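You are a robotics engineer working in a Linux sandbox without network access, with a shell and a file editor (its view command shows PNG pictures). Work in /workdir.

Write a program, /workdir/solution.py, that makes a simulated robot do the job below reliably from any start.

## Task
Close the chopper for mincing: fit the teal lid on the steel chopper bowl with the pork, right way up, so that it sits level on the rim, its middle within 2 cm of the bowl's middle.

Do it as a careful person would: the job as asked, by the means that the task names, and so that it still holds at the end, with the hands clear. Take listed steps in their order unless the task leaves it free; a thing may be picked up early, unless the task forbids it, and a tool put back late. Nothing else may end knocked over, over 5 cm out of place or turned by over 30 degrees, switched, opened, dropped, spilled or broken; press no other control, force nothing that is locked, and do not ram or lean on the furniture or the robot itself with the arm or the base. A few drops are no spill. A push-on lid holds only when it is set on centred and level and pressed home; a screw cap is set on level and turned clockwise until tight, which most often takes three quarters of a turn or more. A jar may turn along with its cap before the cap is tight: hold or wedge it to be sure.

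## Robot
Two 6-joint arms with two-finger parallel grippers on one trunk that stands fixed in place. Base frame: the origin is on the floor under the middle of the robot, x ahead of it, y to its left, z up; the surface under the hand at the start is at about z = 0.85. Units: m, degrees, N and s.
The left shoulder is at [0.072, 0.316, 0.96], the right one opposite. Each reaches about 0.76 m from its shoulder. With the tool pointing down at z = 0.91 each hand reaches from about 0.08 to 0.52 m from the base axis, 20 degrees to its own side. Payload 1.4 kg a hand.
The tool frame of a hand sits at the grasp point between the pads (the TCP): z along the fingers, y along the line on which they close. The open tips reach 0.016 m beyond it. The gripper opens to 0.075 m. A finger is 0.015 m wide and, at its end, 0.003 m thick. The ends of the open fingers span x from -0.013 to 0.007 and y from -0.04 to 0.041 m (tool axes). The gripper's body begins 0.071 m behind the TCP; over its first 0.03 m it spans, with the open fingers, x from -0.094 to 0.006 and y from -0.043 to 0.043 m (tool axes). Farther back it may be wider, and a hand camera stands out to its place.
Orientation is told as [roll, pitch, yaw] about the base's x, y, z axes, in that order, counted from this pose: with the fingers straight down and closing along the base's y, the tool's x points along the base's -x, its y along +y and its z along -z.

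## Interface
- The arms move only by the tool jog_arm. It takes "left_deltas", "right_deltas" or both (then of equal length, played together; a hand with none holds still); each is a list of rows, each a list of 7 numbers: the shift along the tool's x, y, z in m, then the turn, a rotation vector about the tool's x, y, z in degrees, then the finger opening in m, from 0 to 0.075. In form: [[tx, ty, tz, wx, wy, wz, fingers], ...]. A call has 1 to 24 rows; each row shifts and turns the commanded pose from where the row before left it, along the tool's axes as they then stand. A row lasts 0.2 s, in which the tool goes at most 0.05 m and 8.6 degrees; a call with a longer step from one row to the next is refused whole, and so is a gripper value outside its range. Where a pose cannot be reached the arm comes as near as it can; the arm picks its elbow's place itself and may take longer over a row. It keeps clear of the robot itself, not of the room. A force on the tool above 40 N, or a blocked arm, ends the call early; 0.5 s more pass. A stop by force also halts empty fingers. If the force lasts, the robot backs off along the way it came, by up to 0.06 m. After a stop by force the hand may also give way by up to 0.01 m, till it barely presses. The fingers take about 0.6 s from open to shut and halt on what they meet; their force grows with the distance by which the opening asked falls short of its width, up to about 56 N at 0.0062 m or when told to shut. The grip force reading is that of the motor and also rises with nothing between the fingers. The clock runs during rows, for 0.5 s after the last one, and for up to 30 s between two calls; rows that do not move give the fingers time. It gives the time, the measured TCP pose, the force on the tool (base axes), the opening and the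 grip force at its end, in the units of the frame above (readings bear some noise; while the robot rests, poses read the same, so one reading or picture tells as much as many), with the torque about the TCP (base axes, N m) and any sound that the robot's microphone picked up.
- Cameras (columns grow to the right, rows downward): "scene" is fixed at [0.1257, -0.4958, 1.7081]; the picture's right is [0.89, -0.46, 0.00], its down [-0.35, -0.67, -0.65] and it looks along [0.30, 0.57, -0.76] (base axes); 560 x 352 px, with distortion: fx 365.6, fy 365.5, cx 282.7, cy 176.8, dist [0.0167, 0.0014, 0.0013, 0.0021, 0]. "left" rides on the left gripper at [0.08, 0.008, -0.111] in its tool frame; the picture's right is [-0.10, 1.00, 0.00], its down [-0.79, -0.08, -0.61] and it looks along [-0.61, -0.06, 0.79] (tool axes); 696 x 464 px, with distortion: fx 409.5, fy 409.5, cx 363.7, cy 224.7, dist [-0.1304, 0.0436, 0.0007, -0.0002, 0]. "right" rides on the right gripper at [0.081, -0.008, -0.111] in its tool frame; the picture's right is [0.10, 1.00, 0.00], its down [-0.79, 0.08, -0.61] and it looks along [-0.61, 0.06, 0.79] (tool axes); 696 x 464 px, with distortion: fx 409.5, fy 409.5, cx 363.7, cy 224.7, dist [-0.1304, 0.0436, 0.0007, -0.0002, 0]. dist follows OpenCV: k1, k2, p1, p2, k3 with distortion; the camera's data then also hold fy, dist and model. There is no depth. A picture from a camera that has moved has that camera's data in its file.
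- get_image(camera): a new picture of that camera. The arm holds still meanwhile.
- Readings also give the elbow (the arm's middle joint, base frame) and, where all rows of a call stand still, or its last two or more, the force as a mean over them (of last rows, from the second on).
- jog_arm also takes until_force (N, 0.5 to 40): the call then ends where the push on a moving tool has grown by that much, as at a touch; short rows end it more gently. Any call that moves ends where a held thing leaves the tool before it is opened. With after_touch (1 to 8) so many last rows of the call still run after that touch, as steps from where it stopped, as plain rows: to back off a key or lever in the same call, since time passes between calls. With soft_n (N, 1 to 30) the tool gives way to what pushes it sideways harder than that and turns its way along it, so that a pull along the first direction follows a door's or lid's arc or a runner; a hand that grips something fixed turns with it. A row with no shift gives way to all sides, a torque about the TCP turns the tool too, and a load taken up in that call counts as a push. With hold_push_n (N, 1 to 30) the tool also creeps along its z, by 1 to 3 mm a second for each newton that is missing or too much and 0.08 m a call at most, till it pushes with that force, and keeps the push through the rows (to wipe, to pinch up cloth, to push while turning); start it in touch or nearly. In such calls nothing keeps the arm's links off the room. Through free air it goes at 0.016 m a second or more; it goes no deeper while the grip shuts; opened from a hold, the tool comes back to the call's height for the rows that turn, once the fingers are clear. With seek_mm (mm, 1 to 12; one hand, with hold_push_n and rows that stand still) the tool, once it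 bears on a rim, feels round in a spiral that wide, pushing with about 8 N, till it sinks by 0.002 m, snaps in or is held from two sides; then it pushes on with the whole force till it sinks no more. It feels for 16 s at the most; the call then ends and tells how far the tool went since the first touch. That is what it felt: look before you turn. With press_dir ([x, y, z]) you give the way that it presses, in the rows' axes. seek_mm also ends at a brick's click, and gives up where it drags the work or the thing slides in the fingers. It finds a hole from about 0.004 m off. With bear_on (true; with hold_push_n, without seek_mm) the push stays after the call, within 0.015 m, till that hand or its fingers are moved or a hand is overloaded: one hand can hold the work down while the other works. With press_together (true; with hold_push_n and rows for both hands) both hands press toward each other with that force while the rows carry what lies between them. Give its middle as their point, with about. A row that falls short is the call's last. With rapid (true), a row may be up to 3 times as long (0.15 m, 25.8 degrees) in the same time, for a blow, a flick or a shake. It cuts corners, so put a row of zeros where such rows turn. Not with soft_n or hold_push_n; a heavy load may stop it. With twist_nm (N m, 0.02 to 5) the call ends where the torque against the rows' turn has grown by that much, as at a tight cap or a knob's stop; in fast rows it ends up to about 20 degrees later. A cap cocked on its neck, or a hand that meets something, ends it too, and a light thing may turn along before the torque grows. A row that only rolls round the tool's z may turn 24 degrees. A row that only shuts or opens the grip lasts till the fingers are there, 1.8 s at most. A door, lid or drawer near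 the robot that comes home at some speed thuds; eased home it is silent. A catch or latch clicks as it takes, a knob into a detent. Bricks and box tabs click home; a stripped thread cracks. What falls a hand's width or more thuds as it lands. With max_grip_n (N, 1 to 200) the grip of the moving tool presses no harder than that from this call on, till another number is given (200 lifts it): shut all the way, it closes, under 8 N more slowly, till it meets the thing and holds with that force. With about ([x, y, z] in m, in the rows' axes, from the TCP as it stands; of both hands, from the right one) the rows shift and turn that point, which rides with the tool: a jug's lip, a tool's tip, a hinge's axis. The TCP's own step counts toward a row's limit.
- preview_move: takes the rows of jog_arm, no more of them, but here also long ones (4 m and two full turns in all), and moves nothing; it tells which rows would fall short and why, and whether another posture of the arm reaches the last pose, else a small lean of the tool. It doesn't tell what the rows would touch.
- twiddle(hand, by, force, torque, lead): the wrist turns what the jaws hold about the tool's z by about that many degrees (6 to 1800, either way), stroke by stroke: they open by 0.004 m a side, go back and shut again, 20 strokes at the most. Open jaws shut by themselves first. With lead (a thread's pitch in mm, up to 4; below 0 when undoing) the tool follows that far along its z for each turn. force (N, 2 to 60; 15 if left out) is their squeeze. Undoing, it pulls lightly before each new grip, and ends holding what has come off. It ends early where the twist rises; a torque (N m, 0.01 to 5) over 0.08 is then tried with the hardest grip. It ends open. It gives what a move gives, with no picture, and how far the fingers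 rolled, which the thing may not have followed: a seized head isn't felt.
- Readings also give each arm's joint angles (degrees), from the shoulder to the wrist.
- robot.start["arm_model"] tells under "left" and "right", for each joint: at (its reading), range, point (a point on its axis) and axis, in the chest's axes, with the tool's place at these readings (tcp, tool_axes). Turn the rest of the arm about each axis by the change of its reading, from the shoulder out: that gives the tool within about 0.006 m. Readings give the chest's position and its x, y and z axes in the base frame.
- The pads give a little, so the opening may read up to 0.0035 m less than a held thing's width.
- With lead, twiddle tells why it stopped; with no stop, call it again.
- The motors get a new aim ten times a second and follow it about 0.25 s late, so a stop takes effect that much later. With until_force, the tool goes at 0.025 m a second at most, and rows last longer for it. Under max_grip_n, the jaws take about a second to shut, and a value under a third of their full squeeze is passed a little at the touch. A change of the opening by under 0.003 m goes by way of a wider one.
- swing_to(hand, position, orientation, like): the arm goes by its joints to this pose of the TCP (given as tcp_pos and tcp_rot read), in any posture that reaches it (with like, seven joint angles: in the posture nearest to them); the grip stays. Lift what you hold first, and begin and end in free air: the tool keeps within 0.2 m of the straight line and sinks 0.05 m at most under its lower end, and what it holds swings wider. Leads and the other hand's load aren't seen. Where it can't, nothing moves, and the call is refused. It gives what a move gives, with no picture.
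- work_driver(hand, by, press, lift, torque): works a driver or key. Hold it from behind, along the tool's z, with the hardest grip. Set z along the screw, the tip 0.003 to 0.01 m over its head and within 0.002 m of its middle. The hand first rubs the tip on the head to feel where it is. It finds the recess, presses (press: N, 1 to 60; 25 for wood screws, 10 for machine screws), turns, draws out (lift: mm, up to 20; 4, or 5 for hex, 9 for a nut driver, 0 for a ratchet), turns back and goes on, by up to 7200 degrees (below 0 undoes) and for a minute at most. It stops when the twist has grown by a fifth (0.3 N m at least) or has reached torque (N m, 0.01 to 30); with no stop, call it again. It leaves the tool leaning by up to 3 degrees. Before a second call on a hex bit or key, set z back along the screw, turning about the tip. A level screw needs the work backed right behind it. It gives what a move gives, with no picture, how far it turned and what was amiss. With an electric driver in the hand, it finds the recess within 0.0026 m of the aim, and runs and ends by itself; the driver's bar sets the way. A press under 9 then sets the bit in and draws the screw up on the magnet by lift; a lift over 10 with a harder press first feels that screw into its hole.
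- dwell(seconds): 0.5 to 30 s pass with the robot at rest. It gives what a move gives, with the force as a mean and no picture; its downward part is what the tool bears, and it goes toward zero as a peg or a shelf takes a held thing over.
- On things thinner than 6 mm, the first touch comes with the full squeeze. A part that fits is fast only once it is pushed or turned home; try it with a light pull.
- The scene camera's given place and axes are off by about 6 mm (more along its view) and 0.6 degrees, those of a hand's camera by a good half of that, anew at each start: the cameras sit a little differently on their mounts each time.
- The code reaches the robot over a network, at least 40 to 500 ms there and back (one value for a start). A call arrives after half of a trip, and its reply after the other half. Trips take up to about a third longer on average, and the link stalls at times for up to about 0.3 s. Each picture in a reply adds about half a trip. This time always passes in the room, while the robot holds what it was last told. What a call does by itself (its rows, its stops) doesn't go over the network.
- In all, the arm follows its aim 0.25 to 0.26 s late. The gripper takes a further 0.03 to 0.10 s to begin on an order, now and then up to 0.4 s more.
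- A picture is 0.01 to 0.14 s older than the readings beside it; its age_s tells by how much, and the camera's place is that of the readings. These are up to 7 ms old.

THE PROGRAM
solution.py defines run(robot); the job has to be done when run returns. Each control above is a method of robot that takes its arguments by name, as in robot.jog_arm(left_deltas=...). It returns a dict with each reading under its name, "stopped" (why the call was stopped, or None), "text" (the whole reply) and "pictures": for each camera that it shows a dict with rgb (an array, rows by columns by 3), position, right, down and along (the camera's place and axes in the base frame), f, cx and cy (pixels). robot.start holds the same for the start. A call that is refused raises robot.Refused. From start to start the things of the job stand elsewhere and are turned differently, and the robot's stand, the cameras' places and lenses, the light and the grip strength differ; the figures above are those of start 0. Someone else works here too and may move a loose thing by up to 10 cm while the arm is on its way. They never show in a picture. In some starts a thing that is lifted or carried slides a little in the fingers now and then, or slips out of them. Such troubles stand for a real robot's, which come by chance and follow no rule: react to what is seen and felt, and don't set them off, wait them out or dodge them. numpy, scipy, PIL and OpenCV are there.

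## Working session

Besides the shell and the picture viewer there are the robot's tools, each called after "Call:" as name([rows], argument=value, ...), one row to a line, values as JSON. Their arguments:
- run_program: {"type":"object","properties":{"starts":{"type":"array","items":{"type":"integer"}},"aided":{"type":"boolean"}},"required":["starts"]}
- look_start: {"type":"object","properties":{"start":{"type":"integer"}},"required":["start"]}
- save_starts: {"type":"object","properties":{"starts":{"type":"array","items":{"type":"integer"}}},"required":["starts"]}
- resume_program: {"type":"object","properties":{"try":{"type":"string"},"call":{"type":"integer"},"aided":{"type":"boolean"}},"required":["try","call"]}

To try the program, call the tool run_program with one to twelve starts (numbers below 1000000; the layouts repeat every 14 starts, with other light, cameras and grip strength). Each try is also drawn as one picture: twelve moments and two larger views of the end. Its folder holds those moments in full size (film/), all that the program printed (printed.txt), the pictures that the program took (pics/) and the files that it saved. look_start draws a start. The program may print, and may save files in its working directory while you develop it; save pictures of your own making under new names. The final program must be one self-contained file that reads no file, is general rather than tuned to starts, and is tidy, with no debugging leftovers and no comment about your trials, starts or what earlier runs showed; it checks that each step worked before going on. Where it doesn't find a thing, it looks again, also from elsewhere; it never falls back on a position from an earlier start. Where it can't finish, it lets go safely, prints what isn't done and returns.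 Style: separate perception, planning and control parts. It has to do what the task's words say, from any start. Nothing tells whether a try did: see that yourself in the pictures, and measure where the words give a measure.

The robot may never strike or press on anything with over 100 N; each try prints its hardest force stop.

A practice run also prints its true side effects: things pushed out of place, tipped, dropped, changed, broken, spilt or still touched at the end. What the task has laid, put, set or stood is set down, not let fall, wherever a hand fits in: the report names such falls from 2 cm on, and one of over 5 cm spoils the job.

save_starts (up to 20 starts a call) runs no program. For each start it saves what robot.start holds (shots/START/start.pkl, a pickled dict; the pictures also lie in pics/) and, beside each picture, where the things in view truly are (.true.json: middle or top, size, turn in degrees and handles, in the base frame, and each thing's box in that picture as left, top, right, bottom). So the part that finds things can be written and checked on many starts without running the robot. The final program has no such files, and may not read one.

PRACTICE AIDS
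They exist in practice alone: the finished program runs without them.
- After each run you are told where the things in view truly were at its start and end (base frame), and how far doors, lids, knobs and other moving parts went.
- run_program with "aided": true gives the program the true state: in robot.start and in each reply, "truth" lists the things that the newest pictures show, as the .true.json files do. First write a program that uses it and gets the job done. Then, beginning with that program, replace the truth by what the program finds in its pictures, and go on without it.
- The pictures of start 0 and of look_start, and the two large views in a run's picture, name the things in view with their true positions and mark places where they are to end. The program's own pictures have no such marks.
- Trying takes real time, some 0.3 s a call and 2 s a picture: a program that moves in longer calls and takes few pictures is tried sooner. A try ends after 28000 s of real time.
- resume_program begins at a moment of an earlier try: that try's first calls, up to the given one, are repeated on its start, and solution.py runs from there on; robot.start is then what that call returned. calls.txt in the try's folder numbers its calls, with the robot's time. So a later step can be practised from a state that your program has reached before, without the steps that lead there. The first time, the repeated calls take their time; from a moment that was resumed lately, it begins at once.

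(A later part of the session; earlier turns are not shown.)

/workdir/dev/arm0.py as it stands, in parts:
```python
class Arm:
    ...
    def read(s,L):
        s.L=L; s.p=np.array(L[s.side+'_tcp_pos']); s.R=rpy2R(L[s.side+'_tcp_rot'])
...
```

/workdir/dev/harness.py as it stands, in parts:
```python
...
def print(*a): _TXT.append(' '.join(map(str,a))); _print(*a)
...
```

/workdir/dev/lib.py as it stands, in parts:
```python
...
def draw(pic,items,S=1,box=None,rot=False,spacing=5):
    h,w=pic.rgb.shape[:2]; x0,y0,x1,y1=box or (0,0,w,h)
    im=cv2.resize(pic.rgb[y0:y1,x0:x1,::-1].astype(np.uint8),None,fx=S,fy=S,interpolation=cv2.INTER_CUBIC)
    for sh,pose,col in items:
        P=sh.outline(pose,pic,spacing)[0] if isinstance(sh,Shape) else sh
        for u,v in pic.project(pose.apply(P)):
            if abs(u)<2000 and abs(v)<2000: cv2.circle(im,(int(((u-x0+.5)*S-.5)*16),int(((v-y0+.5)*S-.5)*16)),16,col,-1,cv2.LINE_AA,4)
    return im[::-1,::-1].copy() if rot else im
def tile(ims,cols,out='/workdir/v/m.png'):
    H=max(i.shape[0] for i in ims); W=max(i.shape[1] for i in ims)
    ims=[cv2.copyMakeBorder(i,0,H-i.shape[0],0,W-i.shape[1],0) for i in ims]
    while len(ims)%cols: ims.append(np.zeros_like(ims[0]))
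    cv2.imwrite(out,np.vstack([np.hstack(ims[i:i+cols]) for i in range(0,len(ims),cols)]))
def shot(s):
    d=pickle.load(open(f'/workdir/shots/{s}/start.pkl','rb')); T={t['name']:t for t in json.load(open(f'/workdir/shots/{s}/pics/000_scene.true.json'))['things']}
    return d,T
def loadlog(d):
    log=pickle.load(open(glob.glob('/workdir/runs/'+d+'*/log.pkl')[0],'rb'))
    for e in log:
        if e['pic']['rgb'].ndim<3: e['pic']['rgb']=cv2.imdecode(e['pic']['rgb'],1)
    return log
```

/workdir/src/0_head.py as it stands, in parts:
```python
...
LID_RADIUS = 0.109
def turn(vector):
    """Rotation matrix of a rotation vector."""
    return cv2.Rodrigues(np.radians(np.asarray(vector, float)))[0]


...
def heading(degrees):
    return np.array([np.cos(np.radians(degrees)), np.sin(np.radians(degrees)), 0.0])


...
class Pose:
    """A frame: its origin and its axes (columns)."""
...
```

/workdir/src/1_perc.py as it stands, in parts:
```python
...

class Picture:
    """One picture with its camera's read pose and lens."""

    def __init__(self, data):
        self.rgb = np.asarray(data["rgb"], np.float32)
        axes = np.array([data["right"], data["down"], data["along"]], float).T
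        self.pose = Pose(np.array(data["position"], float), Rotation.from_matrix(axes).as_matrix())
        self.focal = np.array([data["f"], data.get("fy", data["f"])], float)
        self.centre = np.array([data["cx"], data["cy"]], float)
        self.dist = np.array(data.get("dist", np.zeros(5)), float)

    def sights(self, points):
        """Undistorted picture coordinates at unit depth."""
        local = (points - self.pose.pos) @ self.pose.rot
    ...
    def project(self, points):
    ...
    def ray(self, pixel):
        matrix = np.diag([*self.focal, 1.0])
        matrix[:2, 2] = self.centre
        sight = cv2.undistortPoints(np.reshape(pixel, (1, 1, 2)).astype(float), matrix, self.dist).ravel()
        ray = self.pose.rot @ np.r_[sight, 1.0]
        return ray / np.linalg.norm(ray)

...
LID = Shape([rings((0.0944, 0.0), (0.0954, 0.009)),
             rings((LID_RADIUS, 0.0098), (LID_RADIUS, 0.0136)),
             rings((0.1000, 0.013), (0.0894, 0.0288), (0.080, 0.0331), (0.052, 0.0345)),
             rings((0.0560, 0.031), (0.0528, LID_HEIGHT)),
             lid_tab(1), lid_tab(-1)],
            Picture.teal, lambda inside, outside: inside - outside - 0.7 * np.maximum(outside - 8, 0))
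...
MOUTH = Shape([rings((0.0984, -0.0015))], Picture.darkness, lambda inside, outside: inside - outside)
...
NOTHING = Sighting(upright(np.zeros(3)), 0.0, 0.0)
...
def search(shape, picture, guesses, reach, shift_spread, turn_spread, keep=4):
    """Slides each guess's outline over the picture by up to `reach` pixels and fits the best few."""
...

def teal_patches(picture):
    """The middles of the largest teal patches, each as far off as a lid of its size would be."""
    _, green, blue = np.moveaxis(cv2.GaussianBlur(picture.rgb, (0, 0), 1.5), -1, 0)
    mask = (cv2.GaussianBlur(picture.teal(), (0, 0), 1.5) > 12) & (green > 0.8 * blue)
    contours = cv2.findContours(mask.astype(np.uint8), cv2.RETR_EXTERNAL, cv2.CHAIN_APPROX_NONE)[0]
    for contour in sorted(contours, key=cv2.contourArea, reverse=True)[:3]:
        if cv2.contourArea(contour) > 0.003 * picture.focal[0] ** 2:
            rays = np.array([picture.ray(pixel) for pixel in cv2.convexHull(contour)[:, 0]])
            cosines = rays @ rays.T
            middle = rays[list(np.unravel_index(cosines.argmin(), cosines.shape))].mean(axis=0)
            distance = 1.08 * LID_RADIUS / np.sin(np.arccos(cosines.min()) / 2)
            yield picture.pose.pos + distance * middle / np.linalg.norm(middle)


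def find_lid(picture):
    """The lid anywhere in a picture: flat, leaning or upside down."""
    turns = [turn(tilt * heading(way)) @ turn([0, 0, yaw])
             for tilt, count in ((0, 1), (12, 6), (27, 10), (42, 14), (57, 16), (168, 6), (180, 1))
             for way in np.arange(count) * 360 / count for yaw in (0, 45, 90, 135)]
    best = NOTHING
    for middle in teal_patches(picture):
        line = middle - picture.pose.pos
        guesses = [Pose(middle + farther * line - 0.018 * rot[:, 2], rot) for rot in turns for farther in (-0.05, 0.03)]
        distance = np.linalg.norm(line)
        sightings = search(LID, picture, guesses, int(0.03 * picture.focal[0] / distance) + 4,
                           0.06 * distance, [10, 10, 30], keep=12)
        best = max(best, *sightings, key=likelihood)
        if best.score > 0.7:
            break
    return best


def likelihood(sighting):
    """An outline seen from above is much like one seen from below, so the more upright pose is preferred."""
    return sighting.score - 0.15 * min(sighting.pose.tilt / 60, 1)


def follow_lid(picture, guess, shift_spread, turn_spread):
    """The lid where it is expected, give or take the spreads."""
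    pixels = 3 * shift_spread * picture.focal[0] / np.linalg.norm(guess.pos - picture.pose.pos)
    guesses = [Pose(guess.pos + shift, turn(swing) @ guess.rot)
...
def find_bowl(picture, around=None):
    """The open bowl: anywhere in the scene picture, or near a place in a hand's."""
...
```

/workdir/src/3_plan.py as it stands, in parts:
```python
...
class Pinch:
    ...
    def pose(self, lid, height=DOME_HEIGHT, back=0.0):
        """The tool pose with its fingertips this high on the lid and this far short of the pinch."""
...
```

```bash
cd /workdir; head -16 runs/012_start20/dbg.txt | cut -c1-160; echo; head -22 runs/012_start15/dbg.txt | cut -c1-170; ls runs/012_start20 runs/012_start20/pics | head -24
```

```text
[0/3 4s] s find_bowl v1.00 m1.00 [483.  22. 974.] [1.1 0.7] TRUE [0.481, 0.031, 0.98]
[1/5 6s] r find_bowl v1.00 m0.98 [481.  43. 983.] [ 3.2 -4.4] TRUE [0.481, 0.031, 0.98]
[2/7 8s] r find_bowl v1.00 m0.93 [479.  41. 981.] [ 3.7 -4. ] TRUE [0.481, 0.031, 0.98]
[3/8 8s] s find_lid v0.73 m0.58 [568. 420. 940.] [-6.1 -2.7] TRUE ([0.509, 0.346, 0.871], 0)
[4/10 15s] l find_lid v0.85 m0.50 [1028.  266.  861.] [12. -2.] TRUE ([0.509, 0.346, 0.871], 0)
[5/12 20s] l find_lid v0.94 m0.46 [402. 459. 957.] [22.  37.8] TRUE ([0.509, 0.346, 0.871], 0)
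[6/14 25s] l find_lid v1.00 m0.42 [1244. -451.  716.] [-2.9 12.7] TRUE ([0.509, 0.346, 0.871], 0)
[7/16 30s] l find_lid v0.84 m0.44 [ 327.  453. 1002.] [-3.1 17.2] TRUE ([0.509, 0.346, 0.871], 0)
[8/19 36s] l find_lid v0.74 m0.40 [ 318.  485. 1050.] [-8.2 -0.1] TRUE ([0.509, 0.346, 0.871], 0)
[9/21 40s] l find_lid v0.54 m0.13 [ 437.  500. 1040.] [5.4 6.2] TRUE ([0.509, 0.346, 0.871], 0)
[10/23 45s] l find_lid v1.00 m0.32 [ 303.  484. 1009.] [ 4.8 10.7] TRUE ([0.509, 0.346, 0.871], 0)
[11/25 50s] l find_lid v0.64 m0.52 [755. 567. 781.] [ 1.4 33.3] TRUE ([0.509, 0.346, 0.871], 0)
[12/27 55s] l find_lid v1.00 m0.49 [993. 283. 861.] [12.7 -4.1] TRUE ([0.509, 0.346, 0.871], 0)
[13/29 60s] l find_lid v1.00 m0.22 [528. -51. 911.] [0.3 1.7] TRUE ([0.509, 0.346, 0.871], 0)
Trouble: the lid was not found.
[14/31 64s] s find_lid v0.73 m0.56 [570. 422. 942.] [-6.2 -2.9] TRUE ([0.509, 0.346, 0.871], 0)

[0/3 4s] s find_bowl v1.00 m1.00 [472.  38. 978.] [ 0.7 -1. ] TRUE [0.481, 0.031, 0.98]
[1/5 7s] r find_bowl v1.00 m1.00 [473.  15. 949.] [2.2 4. ] TRUE [0.481, 0.031, 0.98]
[2/7 9s] r find_bowl v1.00 m0.99 [473.  17. 947.] [2.6 3.9] TRUE [0.481, 0.031, 0.98]
[3/8 9s] s find_lid v1.00 m0.89 [506. 342. 833.] [ 0.9 -0.9] TRUE ([0.523, 0.331, 0.871], 0)
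[4/10 15s] l find_lid v1.00 m1.00 [507. 326. 820.] [4.7 0.3] TRUE ([0.523, 0.331, 0.871], 0)
[5/14 21s] l follow_lid v1.00 m0.89 [524. 327. 830.] [4.2 0.3] tip r101.4 z50.7 w0.0243 TRUE ([0.523, 0.331, 0.871], 0)
[6/17 26s] l follow_lid v0.46 m0.88 [524. 328. 837.] [4.2 0.2] tip r49.6 z45.5 w0.0243 TRUE ([0.523, 0.331, 0.871], 0)
[7/25 36s] l follow_lid v0.48 m0.67 [525. 331. 836.] [4.5 0. ] tip r48.5 z29.7 w0.0243 TRUE ([0.523, 0.331, 0.871], 0)
Trouble: the lid has left the fingers.
[8/33 50s] s find_lid v1.00 m1.00 [509. 338. 842.] [-0.3 -0.6] TRUE ([0.521, 0.33, 0.871], 0)
[9/35 54s] l find_lid v1.00 m0.83 [505. 327. 834.] [-4.6 -0. ] TRUE ([0.521, 0.33, 0.871], 0)
Trouble: the lid lies upside down.
[10/37 56s] s find_lid v1.00 m0.90 [507. 339. 838.] [ 0.2 -0.9] TRUE ([0.521, 0.33, 0.871], 0)
[11/39 59s] l find_lid v1.00 m1.00 [505. 326. 821.] [4.8 0.3] TRUE ([0.521, 0.33, 0.871], 0)
[12/42 65s] l follow_lid v1.00 m0.95 [522. 327. 830.] [4.3 0.3] tip r101.7 z53.1 w0.0239 TRUE ([0.521, 0.33, 0.871], 0)
[13/44 68s] l follow_lid v0.46 m0.87 [523. 328. 837.] [4.1 0.2] tip r50.5 z47.1 w0.0239 TRUE ([0.521, 0.33, 0.871], 0)
[14/52 79s] l follow_lid v0.47 m0.72 [526. 330. 836.] [4.2 0.4] tip r47.4 z29.8 w0.0239 TRUE ([0.522, 0.33, 0.871], 0)
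[15/56 85s] l follow_lid v0.49 m0.72 [524. 331. 860.] [ 5.6 -0.4] tip r47.1 z30.6 w0.0033 TRUE ([0.52, 0.33, 0.895], 1)
   !! 57 88.0 stopped in row 9 (left hand): the held thing left the tool; the commanded pose is now the measured one []
Trouble: stopped in row 9 (left hand): the held thing left the tool; the commanded pose is now the measured one.
[16/62 96s] s find_lid v1.00 m0.97 [511. 358. 841.] [-0.1 -0.9] TRUE ([0.524, 0.35, 0.871], 0)
[17/65 100s] l find_lid v1.00 m0.99 [508. 345. 808.] [5.3 0.5] TRUE ([0.524, 0.35, 0.871], 0)
runs/012_start20:
calls.txt
dbg.txt
film
film.png
log.pkl
mv.pkl
pics
printed.txt
solution.py

runs/012_start20/pics:
000_left.json
000_left.png
000_right.json
000_right.png
000_scene.json
000_scene.png
003_scene.json
003_scene.png
005_right.json
005_right.png
007_right.json
007_right.png
```

```bash
cd /workdir; cat > dev/show.py <<'E'
import sys; sys.path.insert(0,'/workdir/dev')
from lib import *
log=loadlog(sys.argv[1]); ims=[]
for i in map(int,sys.argv[2:]):
    e=log[i]; pic=Picture(e['pic']); items=[]
    if 'fit' in e: items=[(MOUTH if 'bowl' in e['tag'] else LID,Pose(*e['fit'][:2]),(0,0,255))]
    im=draw(pic,items,spacing=8); cv2.putText(im,str(i),(5,20),0,0.7,(0,255,255),2); ims.append(im)
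tile(ims,2)
E
python3 dev/show.py 012_start20 2 3 4 5
```

```text
(no output)
```

View /workdir/v/m.png

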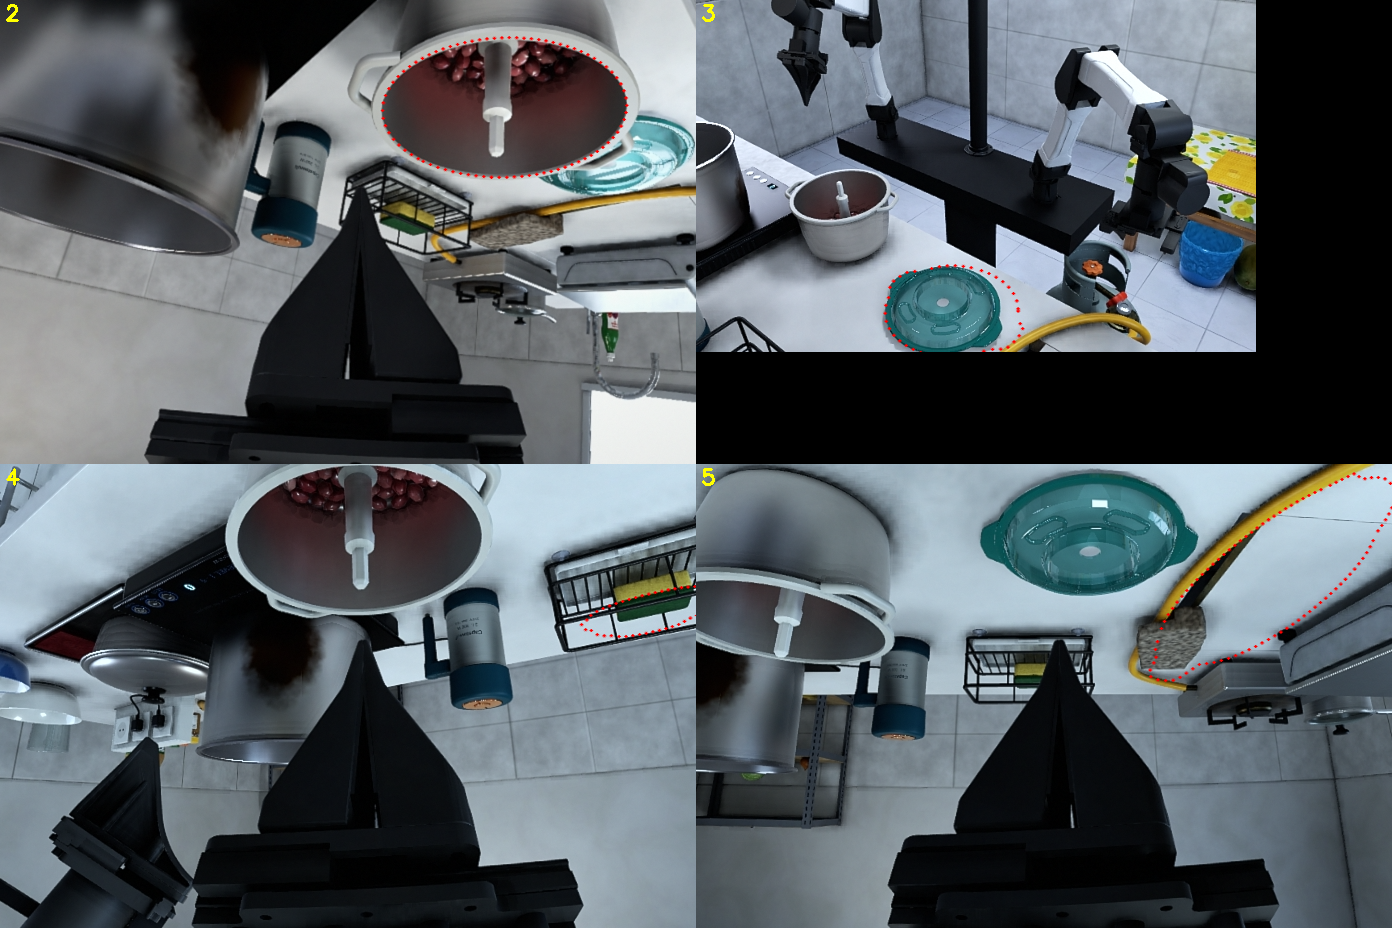

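Call:
save_starts(starts=[20,21,22,23,24,25,26,27,28,29,30,31,32,33,34,35,36,37,38,39])

```text
shots/20: start.pkl, pics/000_scene.true.json, pics/000_right.true.json, pics/000_left.true.json
shots/21: start.pkl, pics/000_scene.true.json, pics/000_right.true.json, pics/000_left.true.json
shots/22: start.pkl, pics/000_scene.true.json, pics/000_right.true.json, pics/000_left.true.json
shots/23: start.pkl, pics/000_scene.true.json, pics/000_right.true.json, pics/000_left.true.json
shots/24: start.pkl, pics/000_scene.true.json, pics/000_right.true.json, pics/000_left.true.json
shots/25: start.pkl, pics/000_scene.true.json, pics/000_right.true.json, pics/000_left.true.json
shots/26: start.pkl, pics/000_scene.true.json, pics/000_right.true.json, pics/000_left.true.json
shots/27: start.pkl, pics/000_scene.true.json, pics/000_right.true.json, pics/000_left.true.json
shots/28: start.pkl, pics/000_scene.true.json, pics/000_right.true.json, pics/000_left.true.json
shots/29: start.pkl, pics/000_scene.true.json, pics/000_right.true.json, pics/000_left.true.json
shots/30: start.pkl, pics/000_scene.true.json, pics/000_right.true.json, pics/000_left.true.json
shots/31: start.pkl, pics/000_scene.true.json, pics/000_right.true.json, pics/000_left.true.json
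shots/32: start.pkl, pics/000_scene.true.json, pics/000_right.true.json, pics/000_left.true.json
shots/33: start.pkl, pics/000_scene.true.json, pics/000_right.true.json, pics/000_left.true.json
shots/34: start.pkl, pics/000_scene.true.json, pics/000_right.true.json, pics/000_left.true.json
shots/35: start.pkl, pics/000_scene.true.json, pics/000_right.true.json, pics/000_left.true.json
shots/36: start.pkl, pics/000_scene.true.json, pics/000_right.true.json, pics/000_left.true.json
shots/37: start.pkl, pics/000_scene.true.json, pics/000_right.true.json, pics/000_left.true.json
shots/38: start.pkl, pics/000_scene.true.json, pics/000_right.true.json, pics/000_left.true.json
shots/39: start.pkl, pics/000_scene.true.json, pics/000_right.true.json, pics/000_left.true.json
```

Call:
save_starts(starts=[40,41,42,43,44,45,46,47,48,49,50,51,52,53,54,55,56,57,58,59])

```text
shots/40: start.pkl, pics/000_scene.true.json, pics/000_right.true.json, pics/000_left.true.json
shots/41: start.pkl, pics/000_scene.true.json, pics/000_right.true.json, pics/000_left.true.json
shots/42: start.pkl, pics/000_scene.true.json, pics/000_right.true.json, pics/000_left.true.json
shots/43: start.pkl, pics/000_scene.true.json, pics/000_right.true.json, pics/000_left.true.json
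shots/44: start.pkl, pics/000_scene.true.json, pics/000_right.true.json, pics/000_left.true.json
shots/45: start.pkl, pics/000_scene.true.json, pics/000_right.true.json, pics/000_left.true.json
shots/46: start.pkl, pics/000_scene.true.json, pics/000_right.true.json, pics/000_left.true.json
shots/47: start.pkl, pics/000_scene.true.json, pics/000_right.true.json, pics/000_left.true.json
shots/48: start.pkl, pics/000_scene.true.json, pics/000_right.true.json, pics/000_left.true.json
shots/49: start.pkl, pics/000_scene.true.json, pics/000_right.true.json, pics/000_left.true.json
shots/50: start.pkl, pics/000_scene.true.json, pics/000_right.true.json, pics/000_left.true.json
shots/51: start.pkl, pics/000_scene.true.json, pics/000_right.true.json, pics/000_left.true.json
shots/52: start.pkl, pics/000_scene.true.json, pics/000_right.true.json, pics/000_left.true.json
shots/53: start.pkl, pics/000_scene.true.json, pics/000_right.true.json, pics/000_left.true.json
shots/54: start.pkl, pics/000_scene.true.json, pics/000_right.true.json, pics/000_left.true.json
shots/55: start.pkl, pics/000_scene.true.json, pics/000_right.true.json, pics/000_left.true.json
shots/56: start.pkl, pics/000_scene.true.json, pics/000_right.true.json, pics/000_left.true.json
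shots/57: start.pkl, pics/000_scene.true.json, pics/000_right.true.json, pics/000_left.true.json
shots/58: start.pkl, pics/000_scene.true.json, pics/000_right.true.json, pics/000_left.true.json
shots/59: start.pkl, pics/000_scene.true.json, pics/000_right.true.json, pics/000_left.true.json
```

Call:
save_starts(starts=[60,61,62,63,64,65,66,67,68,69,70,71,72,73,74,75,76,77,78,79])

```text
shots/60: start.pkl, pics/000_scene.true.json, pics/000_right.true.json, pics/000_left.true.json
shots/61: start.pkl, pics/000_scene.true.json, pics/000_right.true.json, pics/000_left.true.json
shots/62: start.pkl, pics/000_scene.true.json, pics/000_right.true.json, pics/000_left.true.json
shots/63: start.pkl, pics/000_scene.true.json, pics/000_right.true.json, pics/000_left.true.json
shots/64: start.pkl, pics/000_scene.true.json, pics/000_right.true.json, pics/000_left.true.json
shots/65: start.pkl, pics/000_scene.true.json, pics/000_right.true.json, pics/000_left.true.json
shots/66: start.pkl, pics/000_scene.true.json, pics/000_right.true.json, pics/000_left.true.json
shots/67: start.pkl, pics/000_scene.true.json, pics/000_right.true.json, pics/000_left.true.json
shots/68: start.pkl, pics/000_scene.true.json, pics/000_right.true.json, pics/000_left.true.json
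shots/69: start.pkl, pics/000_scene.true.json, pics/000_right.true.json, pics/000_left.true.json
shots/70: start.pkl, pics/000_scene.true.json, pics/000_right.true.json, pics/000_left.true.json
shots/71: start.pkl, pics/000_scene.true.json, pics/000_right.true.json, pics/000_left.true.json
shots/72: start.pkl, pics/000_scene.true.json, pics/000_right.true.json, pics/000_left.true.json
shots/73: start.pkl, pics/000_scene.true.json, pics/000_right.true.json, pics/000_left.true.json
shots/74: start.pkl, pics/000_scene.true.json, pics/000_right.true.json, pics/000_left.true.json
shots/75: start.pkl, pics/000_scene.true.json, pics/000_right.true.json, pics/000_left.true.json
shots/76: start.pkl, pics/000_scene.true.json, pics/000_right.true.json, pics/000_left.true.json
shots/77: start.pkl, pics/000_scene.true.json, pics/000_right.true.json, pics/000_left.true.json
shots/78: start.pkl, pics/000_scene.true.json, pics/000_right.true.json, pics/000_left.true.json
shots/79: start.pkl, pics/000_scene.true.json, pics/000_right.true.json, pics/000_left.true.json
```

```bash
cd /workdir; cat > dev/t20.py <<'E'
import sys; sys.path.insert(0,'/workdir/dev')
from lib import *
def cast(rgb):
    px=cv2.blur(np.asarray(rgb,np.float32),(4,4))[::4,::4].reshape(-1,3)
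    px=px[(px.min(1)>50)&(px.max(1)<245)]
    c=np.log(px[:,[0,2]]/px[:,[1]]); m=np.zeros(2)
    for r in (0.25,0.12,0.08,0.05,0.05):
        w=np.exp(-((c-m)**2).sum(1)/(2*r*r))*px[:,1]; m=w@c/w.sum()
    return m
if __name__=='__main__':
  for d in sorted(glob.glob('/workdir/runs/01[12]_*')):
    n=d.split('/')[-1]; log=pickle.load(open(d+'/log.pkl','rb'))[:30]; out=n
    for cam in ('scene','left','right'):
        C=np.array([cast(cv2.imdecode(e['pic']['rgb'],1)) for e in log if e['cam']==cam])
        c0=cast(cv2.imread(d+f'/pics/000_{cam}.png')[...,::-1])
        out+=f" | {c0} {np.median(C,0)} ±{np.abs(C-np.median(C,0)).max():.2f}"
    print(out)
  A=[];B=[]
  for s in range(80):
    d,T=shot(s); A.append([cast(d['pictures'][c]['rgb']) for c in ('scene','left','right')]); B.append([np.percentile(d['pictures'][c]['rgb'],85) for c in ('scene','left','right')])
  A=np.array(A); print(np.percentile(A,[0,5,50,95,100],axis=0).reshape(5,6)); print(np.percentile(B,[0,5,50,95,100],axis=0))
  k=A[:,:,1]-A[:,:,0]; print([(np.argsort(k[:,i])[:3],np.argsort(k[:,i])[-3:]) for i in range(3)]); print([(np.argsort(np.array(B)[:,i])[:3],np.argsort(np.array(B)[:,i])[-3:]) for i in range(3)])
E
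python3 dev/t20.py; python3 dev/show.py 012_start15 9 11
```

```text
011_start0 | [-0.03  0.07] [-0.03  0.07] ±0.00 | [0.05 0.03] [0.03 0.03] ±0.01 | [0.02 0.05] [0.   0.06] ±0.00
011_start1 | [-0.03  0.03] [-0.03  0.03] ±0.00 | [0.   0.03] [-0.    0.03] ±0.01 | [-0.01  0.01] [-0.01  0.01] ±0.00
011_start10 | [-0.03  0.01] [-0.03  0.01] ±0.00 | [-0.04  0.02] [-0.03  0.02] ±0.01 | [-0.01  0.  ] [-0. -0.] ±0.00
011_start11 | [-0.  0.] [-0.    0.01] ±0.00 | [-0.01  0.03] [-0.04  0.02] ±0.01 | [-0.   -0.01] [-0.02 -0.01] ±0.00
011_start12 | [-0.    0.04] [-0.    0.04] ±0.00 | [-0.    0.06] [0.03 0.  ] ±0.02 | [-0.03  0.07] [-0.01  0.04] ±0.01
011_start13 | [0.01 0.01] [0.01 0.01] ±0.00 | [0.   0.01] [ 0.   -0.01] ±0.01 | [ 0.06 -0.04] [ 0.06 -0.04] ±0.00
011_start8 | [-0.    0.04] [-0.    0.04] ±0.00 | [0.02 0.01] [0.02 0.  ] ±0.01 | [-0.03  0.05] [-0.03  0.05] ±0.00
011_start9 | [-0.03  0.02] [-0.03  0.01] ±0.00 | [-0.02  0.03] [-0.01  0.  ] ±0.01 | [-0.03  0.02] [-0.02  0.01] ±0.01
012_start14 | [-0.04  0.03] [-0.04  0.03] ±0.00 | [-0.01  0.02] [-0.04  0.01] ±0.02 | [-0.02  0.03] [-0.03  0.01] ±0.00
012_start15 | [0.03 0.  ] [ 0.03 -0.  ] ±0.00 | [-0.03  0.05] [-0.03  0.06] ±0.02 | [-0.02  0.06] [-0.    0.05] ±0.00
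012_start16 | [0.01 0.04] [0.01 0.04] ±0.00 | [0.04 0.01] [0.   0.02] ±0.02 | [-0.01  0.03] [-0.    0.03] ±0.01
012_start17 | [-0.02  0.01] [-0.02  0.01] ±0.00 | [-0.   -0.01] [-0.02  0.01] ±0.01 | [ 0.14 -0.08] [ 0.12 -0.07] ±0.00
012_start18 | [-0.02  0.07] [-0.02  0.07] ±0.00 | [0.02 0.05] [0.02 0.02] ±0.01 | [-0.01  0.07] [-0.    0.05] ±0.00
012_start19 | [-0.02 -0.  ] [-0.02 -0.  ] ±0.00 | [ 0.02 -0.05] [ 0.01 -0.03] ±0.01 | [-0.02 -0.01] [-0.01 -0.01] ±0.00
012_start20 | [-0.07  0.09] [-0.07  0.09] ±0.00 | [-0.13  0.08] [-0.11  0.07] ±0.01 | [-0.03  0.02] [-0.02  0.01] ±0.00
012_start8 | [-0.    0.04] [-0.    0.04] ±0.00 | [0.02 0.01] [0.02 0.  ] ±0.01 | [-0.03  0.05] [-0.03  0.05] ±0.00
[[-0.15 -0.03 -0.13 -0.06 -0.13 -0.08]
 [-0.07 -0.02 -0.05 -0.03 -0.06 -0.03]
 [-0.01  0.02 -0.01  0.02 -0.01  0.02]
 [ 0.04  0.07  0.05  0.06  0.05  0.06]
 [ 0.05  0.1   0.07  0.09  0.14  0.12]]
[[151.   115.   116.  ]
 [164.   127.95 141.9 ]
 [195.   163.5  176.  ]
 [224.1  204.1  219.3 ]
 [255.   231.   248.  ]]
[(array([54, 46, 34]), array([20, 60, 25])), (array([39, 79, 51]), array([60, 44, 20])), (array([17, 13, 52]), array([ 4, 62, 23]))]
[(array([48, 40,  9]), array([60, 71, 24])), (array([38,  4, 66]), array([33, 39, 74])), (array([53, 75, 14]), array([39, 74, 71]))]
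```

View /workdir/v/m.png

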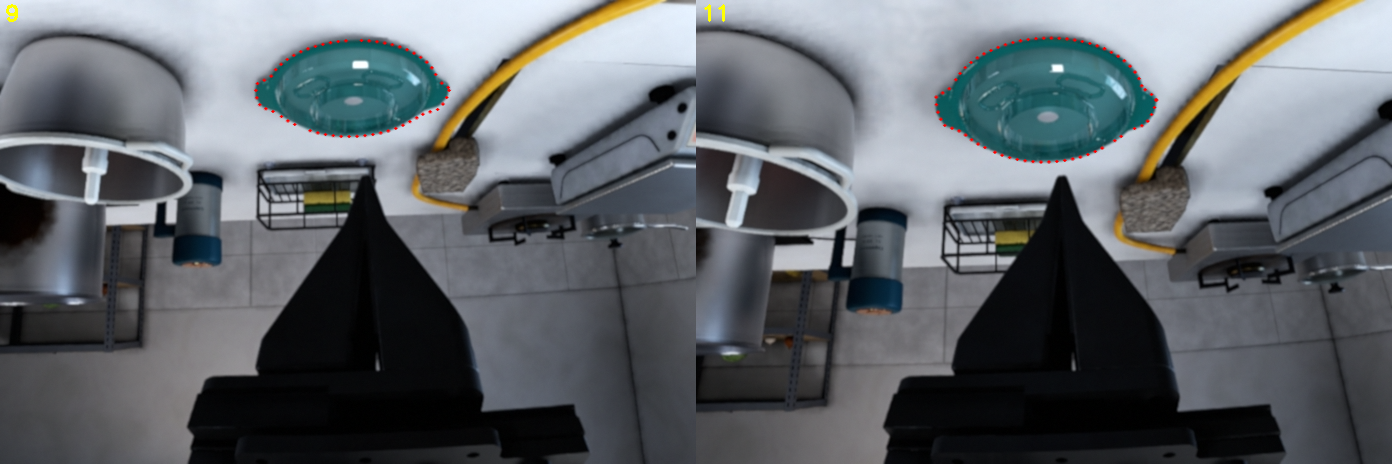

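```bash
cd /workdir; python3 - <<'E'
p='src/1_perc.py'; s=open(p).read()
s=s.replace('''class Picture:
    """One picture with its camera's read pose and lens."""

    def __init__(self, data):
        self.rgb = np.asarray(data["rgb"], np.float32)
''','''def white_balanced(rgb):
    """The picture without its colour cast, which shows as the commonest tint of its bright greys."""
    pixels = cv2.blur(rgb, (4, 4))[::4, ::4].reshape(-1, 3) + 1
    tints = np.log(pixels / pixels[:, 1:2])
    trust = pixels[:, 1] * ((pixels.min(1) > 50) & (pixels.max(1) < 245)) + 1e-3
    cast = np.zeros(3)
    for width in (0.25, 0.12, 0.08, 0.05, 0.05):
        cast = np.average(tints, axis=0, weights=trust * np.exp(-np.sum((tints - cast) ** 2, 1) / (2 * width ** 2)))
    return rgb * np.exp(-cast).astype(np.float32)


class Picture:
    """One picture with its camera's read pose and lens."""

    def __init__(self, data):
        self.rgb = white_balanced(np.asarray(data["rgb"], np.float32))
''')
old=s[s.index("def teal_patches"):s.index("def likelihood")]
new='''def teal_patches(picture):
    """The middles of the largest teal patches, each as far off as a lid of its size would be."""
    _, green, blue = np.moveaxis(cv2.GaussianBlur(picture.rgb, (0, 0), 1.5), -1, 0)
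    teal = cv2.GaussianBlur(picture.teal(), (0, 0), 1.5) * (green > 0.8 * blue)
    for level in (12, 24):
        contours = cv2.findContours((teal > level).astype(np.uint8), cv2.RETR_EXTERNAL, cv2.CHAIN_APPROX_NONE)[0]
        for contour in sorted(contours, key=cv2.contourArea, reverse=True)[:2]:
            if cv2.contourArea(contour) > 0.003 * picture.focal[0] ** 2:
                rays = np.array([picture.ray(pixel) for pixel in cv2.convexHull(contour)[:, 0]])
                cosines = rays @ rays.T
                middle = rays[list(np.unravel_index(cosines.argmin(), cosines.shape))].mean(axis=0)
                distance = 1.08 * LID_RADIUS / np.sin(np.arccos(cosines.min()) / 2)
                yield picture.pose.pos + distance * middle / np.linalg.norm(middle)


def attitudes(*tilts):
    """Turns of the lid, for each (tilt, count) tilted toward so many sides."""
    return [turn(tilt * heading(way)) @ turn([0, 0, yaw]) for tilt, count in tilts
            for way in np.arange(count) * 360 / count for yaw in (0, 45, 90, 135)]


def find_lid(picture):
    """The lid anywhere in a picture: flat, leaning or upside down."""
    families = attitudes((0, 1), (8, 6)), attitudes((22, 10), (38, 14), (54, 16)), attitudes((180, 1), (168, 6))
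    best = NOTHING
    for middle in teal_patches(picture):
        line = middle - picture.pose.pos
        distance = np.linalg.norm(line)
        for family in families:
            guesses = [Pose(middle + farther * line - 0.018 * rot[:, 2], rot)
                       for rot in family for farther in (-0.05, 0.03)]
            sightings = search(LID, picture, guesses, int(0.03 * picture.focal[0] / distance) + 4,
                               0.06 * distance, [10, 10, 30], keep=8)
            best = max(best, *sightings, key=likelihood)
        if best.score > 0.7:
            break
    return best


'''
s=s.replace(old,new); open(p,'w').write(s)
E
sed -i 's/im=cv2.resize(pic.rgb\[y0:y1,x0:x1,::-1\].astype/im=cv2.resize(np.clip(pic.rgb[y0:y1,x0:x1,::-1],0,255).astype/' dev/lib.py
cat > dev/t21.py <<'E'
import os; os.environ['OMP_NUM_THREADS']=os.environ['OPENBLAS_NUM_THREADS']='1'
import sys; sys.path.insert(0,'/workdir/dev')
from lib import *
from multiprocessing import Pool
cv2.setNumThreads(1)
def one(s):
    d,T=shot(s); pic=Picture(d['pictures']['scene']); t=time.time(); l=find_lid(pic); t=time.time()-t; b=find_bowl(pic)
    el=(l.pose.pos-T['teal chopper lid']['centre']+[0,0,.021])*1000 if 'teal chopper lid' in T else np.zeros(3)
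    eb=(b.pose.pos-T['chopper bowl rim']['top'])*1000 if 'chopper bowl rim' in T else np.zeros(3)
    return s,l.score,l.pose.tilt,el,b.score,eb,t
if __name__=='__main__':
  with Pool() as P: R=P.map(one,range(80))
  for s,ls,tl,el,bs,eb,t in R:
    if ls<0.75 or tl>4 or np.linalg.norm(el)>25 or bs<0.75 or np.linalg.norm(eb)>25: print(s,round(ls,2),round(tl,1),el.round(),round(bs,2),eb.round())
  print(np.median([r[1] for r in R]),np.median([r[-1] for r in R]))
E
nproc; time python3 dev/t21.py
```

```text
2
4 1.0 0.1 [  7.  -7. -12.] 1.0 [  8. -18. -16.]
9 1.0 0.1 [ -5. -32. -11.] 0.98 [ -7. -35.  -9.]
17 1.0 0.5 [13. -4. -1.] 1.0 [ 25. -25. -16.]
19 0.88 0.8 [11. 24.  0.] 1.0 [ 9. 18. -2.]
23 1.0 1.0 [-30.   6.  11.] 0.8 [-27.   4.   8.]
25 1.0 0.3 [16. -8. -9.] 1.0 [ 28. -38. -26.]
26 0.61 13.8 [ 29. 146. -58.] 1.0 [ 11.  25. -21.]
28 0.96 0.3 [  2. -16. -24.] 1.0 [  7. -30. -29.]
31 1.0 0.1 [ -8. -11.  -1.] 1.0 [ -0. -29. -15.]
32 1.0 0.5 [  8. -14.  -8.] 1.0 [ 16. -30. -18.]
33 0.74 6.5 [ 16.  57. -40.] 1.0 [-2.  6. -1.]
34 1.0 0.2 [  4.  -2. -18.] 1.0 [ 11. -17. -28.]
37 0.66 13.9 [  3.  77. -24.] 1.0 [  1.  26. -12.]
39 0.61 12.6 [10. 41. -7.] 0.97 [ 4. -4. 12.]
40 1.0 0.3 [ 13. -17.  -8.] 1.0 [ 21. -46. -22.]
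42 1.0 0.7 [13. -6.  8.] 1.0 [ 19. -20.   1.]
43 0.61 19.0 [ 36.  93. -12.] 1.0 [ 8. 27. -4.]
46 0.63 11.9 [-1. 14.  0.] 1.0 [-1. -1.  7.]
47 0.59 14.8 [ 10.  79. -11.] 1.0 [-2. 19. -4.]
48 0.95 0.4 [ 16.   3. -34.] 0.51 [  6. -13.   1.]
51 1.0 1.8 [ 14.  -8. -13.] 1.0 [ 30. -26. -22.]
52 1.0 0.9 [ 18.  -0. -24.] 0.97 [ 22. -14. -36.]
55 1.0 0.4 [ 14.  -7. -27.] 1.0 [ 22. -15. -33.]
57 0.63 16.4 [ 24.  83. -34.] 0.96 [  9.  18. -12.]
59 1.0 0.6 [ 5. -9. -6.] 1.0 [  7. -25. -17.]
60 1.0 0.6 [ -7. -11. -18.] 1.0 [ -5. -20. -19.]
68 1.0 0.5 [  1. -22. -21.] 0.98 [ -2. -13. -11.]
69 0.74 0.6 [  4.   1. -20.] 0.98 [  8.   8. -24.]
70 0.7 5.6 [1240.  600. -686.] 0.96 [-5.  6. -9.]
78 1.0 0.5 [  2.   8. -14.] 1.0 [ 17.  -7. -36.]
1.0 0.9178718328475952
real	0m50.988s
user	1m36.455s
sys	0m1.530s
```

```bash
cd /workdir; cat > dev/t22.py <<'E'
import sys; sys.path.insert(0,'/workdir/dev')
from lib import *
ims=[]
for s in map(int,sys.argv[1:]):
    d,T=shot(s); pic=Picture(d['pictures']['scene']); l=find_lid(pic); b=find_bowl(pic)
    im=draw(pic,[(LID,l.pose,(0,0,255)),(MOUTH,b.pose,(0,255,0))],spacing=8); cv2.putText(im,str(s),(5,20),0,0.7,(0,255,255),2); ims.append(im)
tile(ims,3)
E
python3 dev/t22.py 26 37 46 48 70 43
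```

```text
(no output)
```

View /workdir/v/m.png

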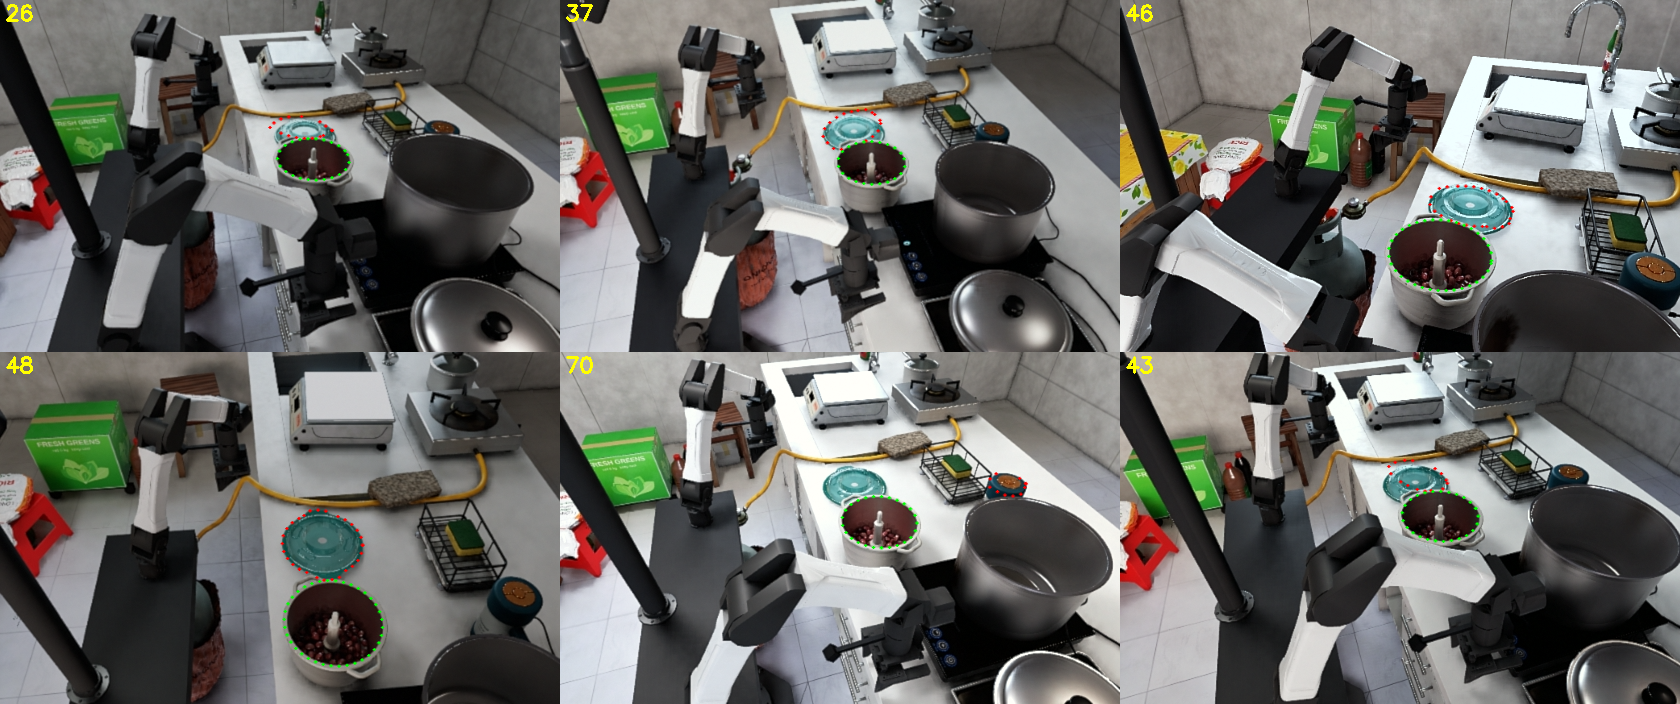

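```bash
cd /workdir; cat > dev/t23.py <<'E'
import sys; sys.path.insert(0,'/workdir/dev')
from lib import *
ims=[]
for s in map(int,sys.argv[1:]):
    d,T=shot(s); pic=Picture(d['pictures']['scene']); b=find_bowl(pic); u,v=pic.project(b.pose.pos).astype(int); print(b.score,b.pose.pos)
    box=(max(u-70,0),max(v-70,0),u+70,v+70)
    ims+=[draw(pic,[(MOUTH,b.pose,(0,255,0))],4,box,spacing=4)]
tile(ims,3)
E
python3 dev/t23.py 48 23
```

```text
0.5138888888888888 [0.49 0.02 0.98]
0.796875 [0.55 0.09 0.99]
```

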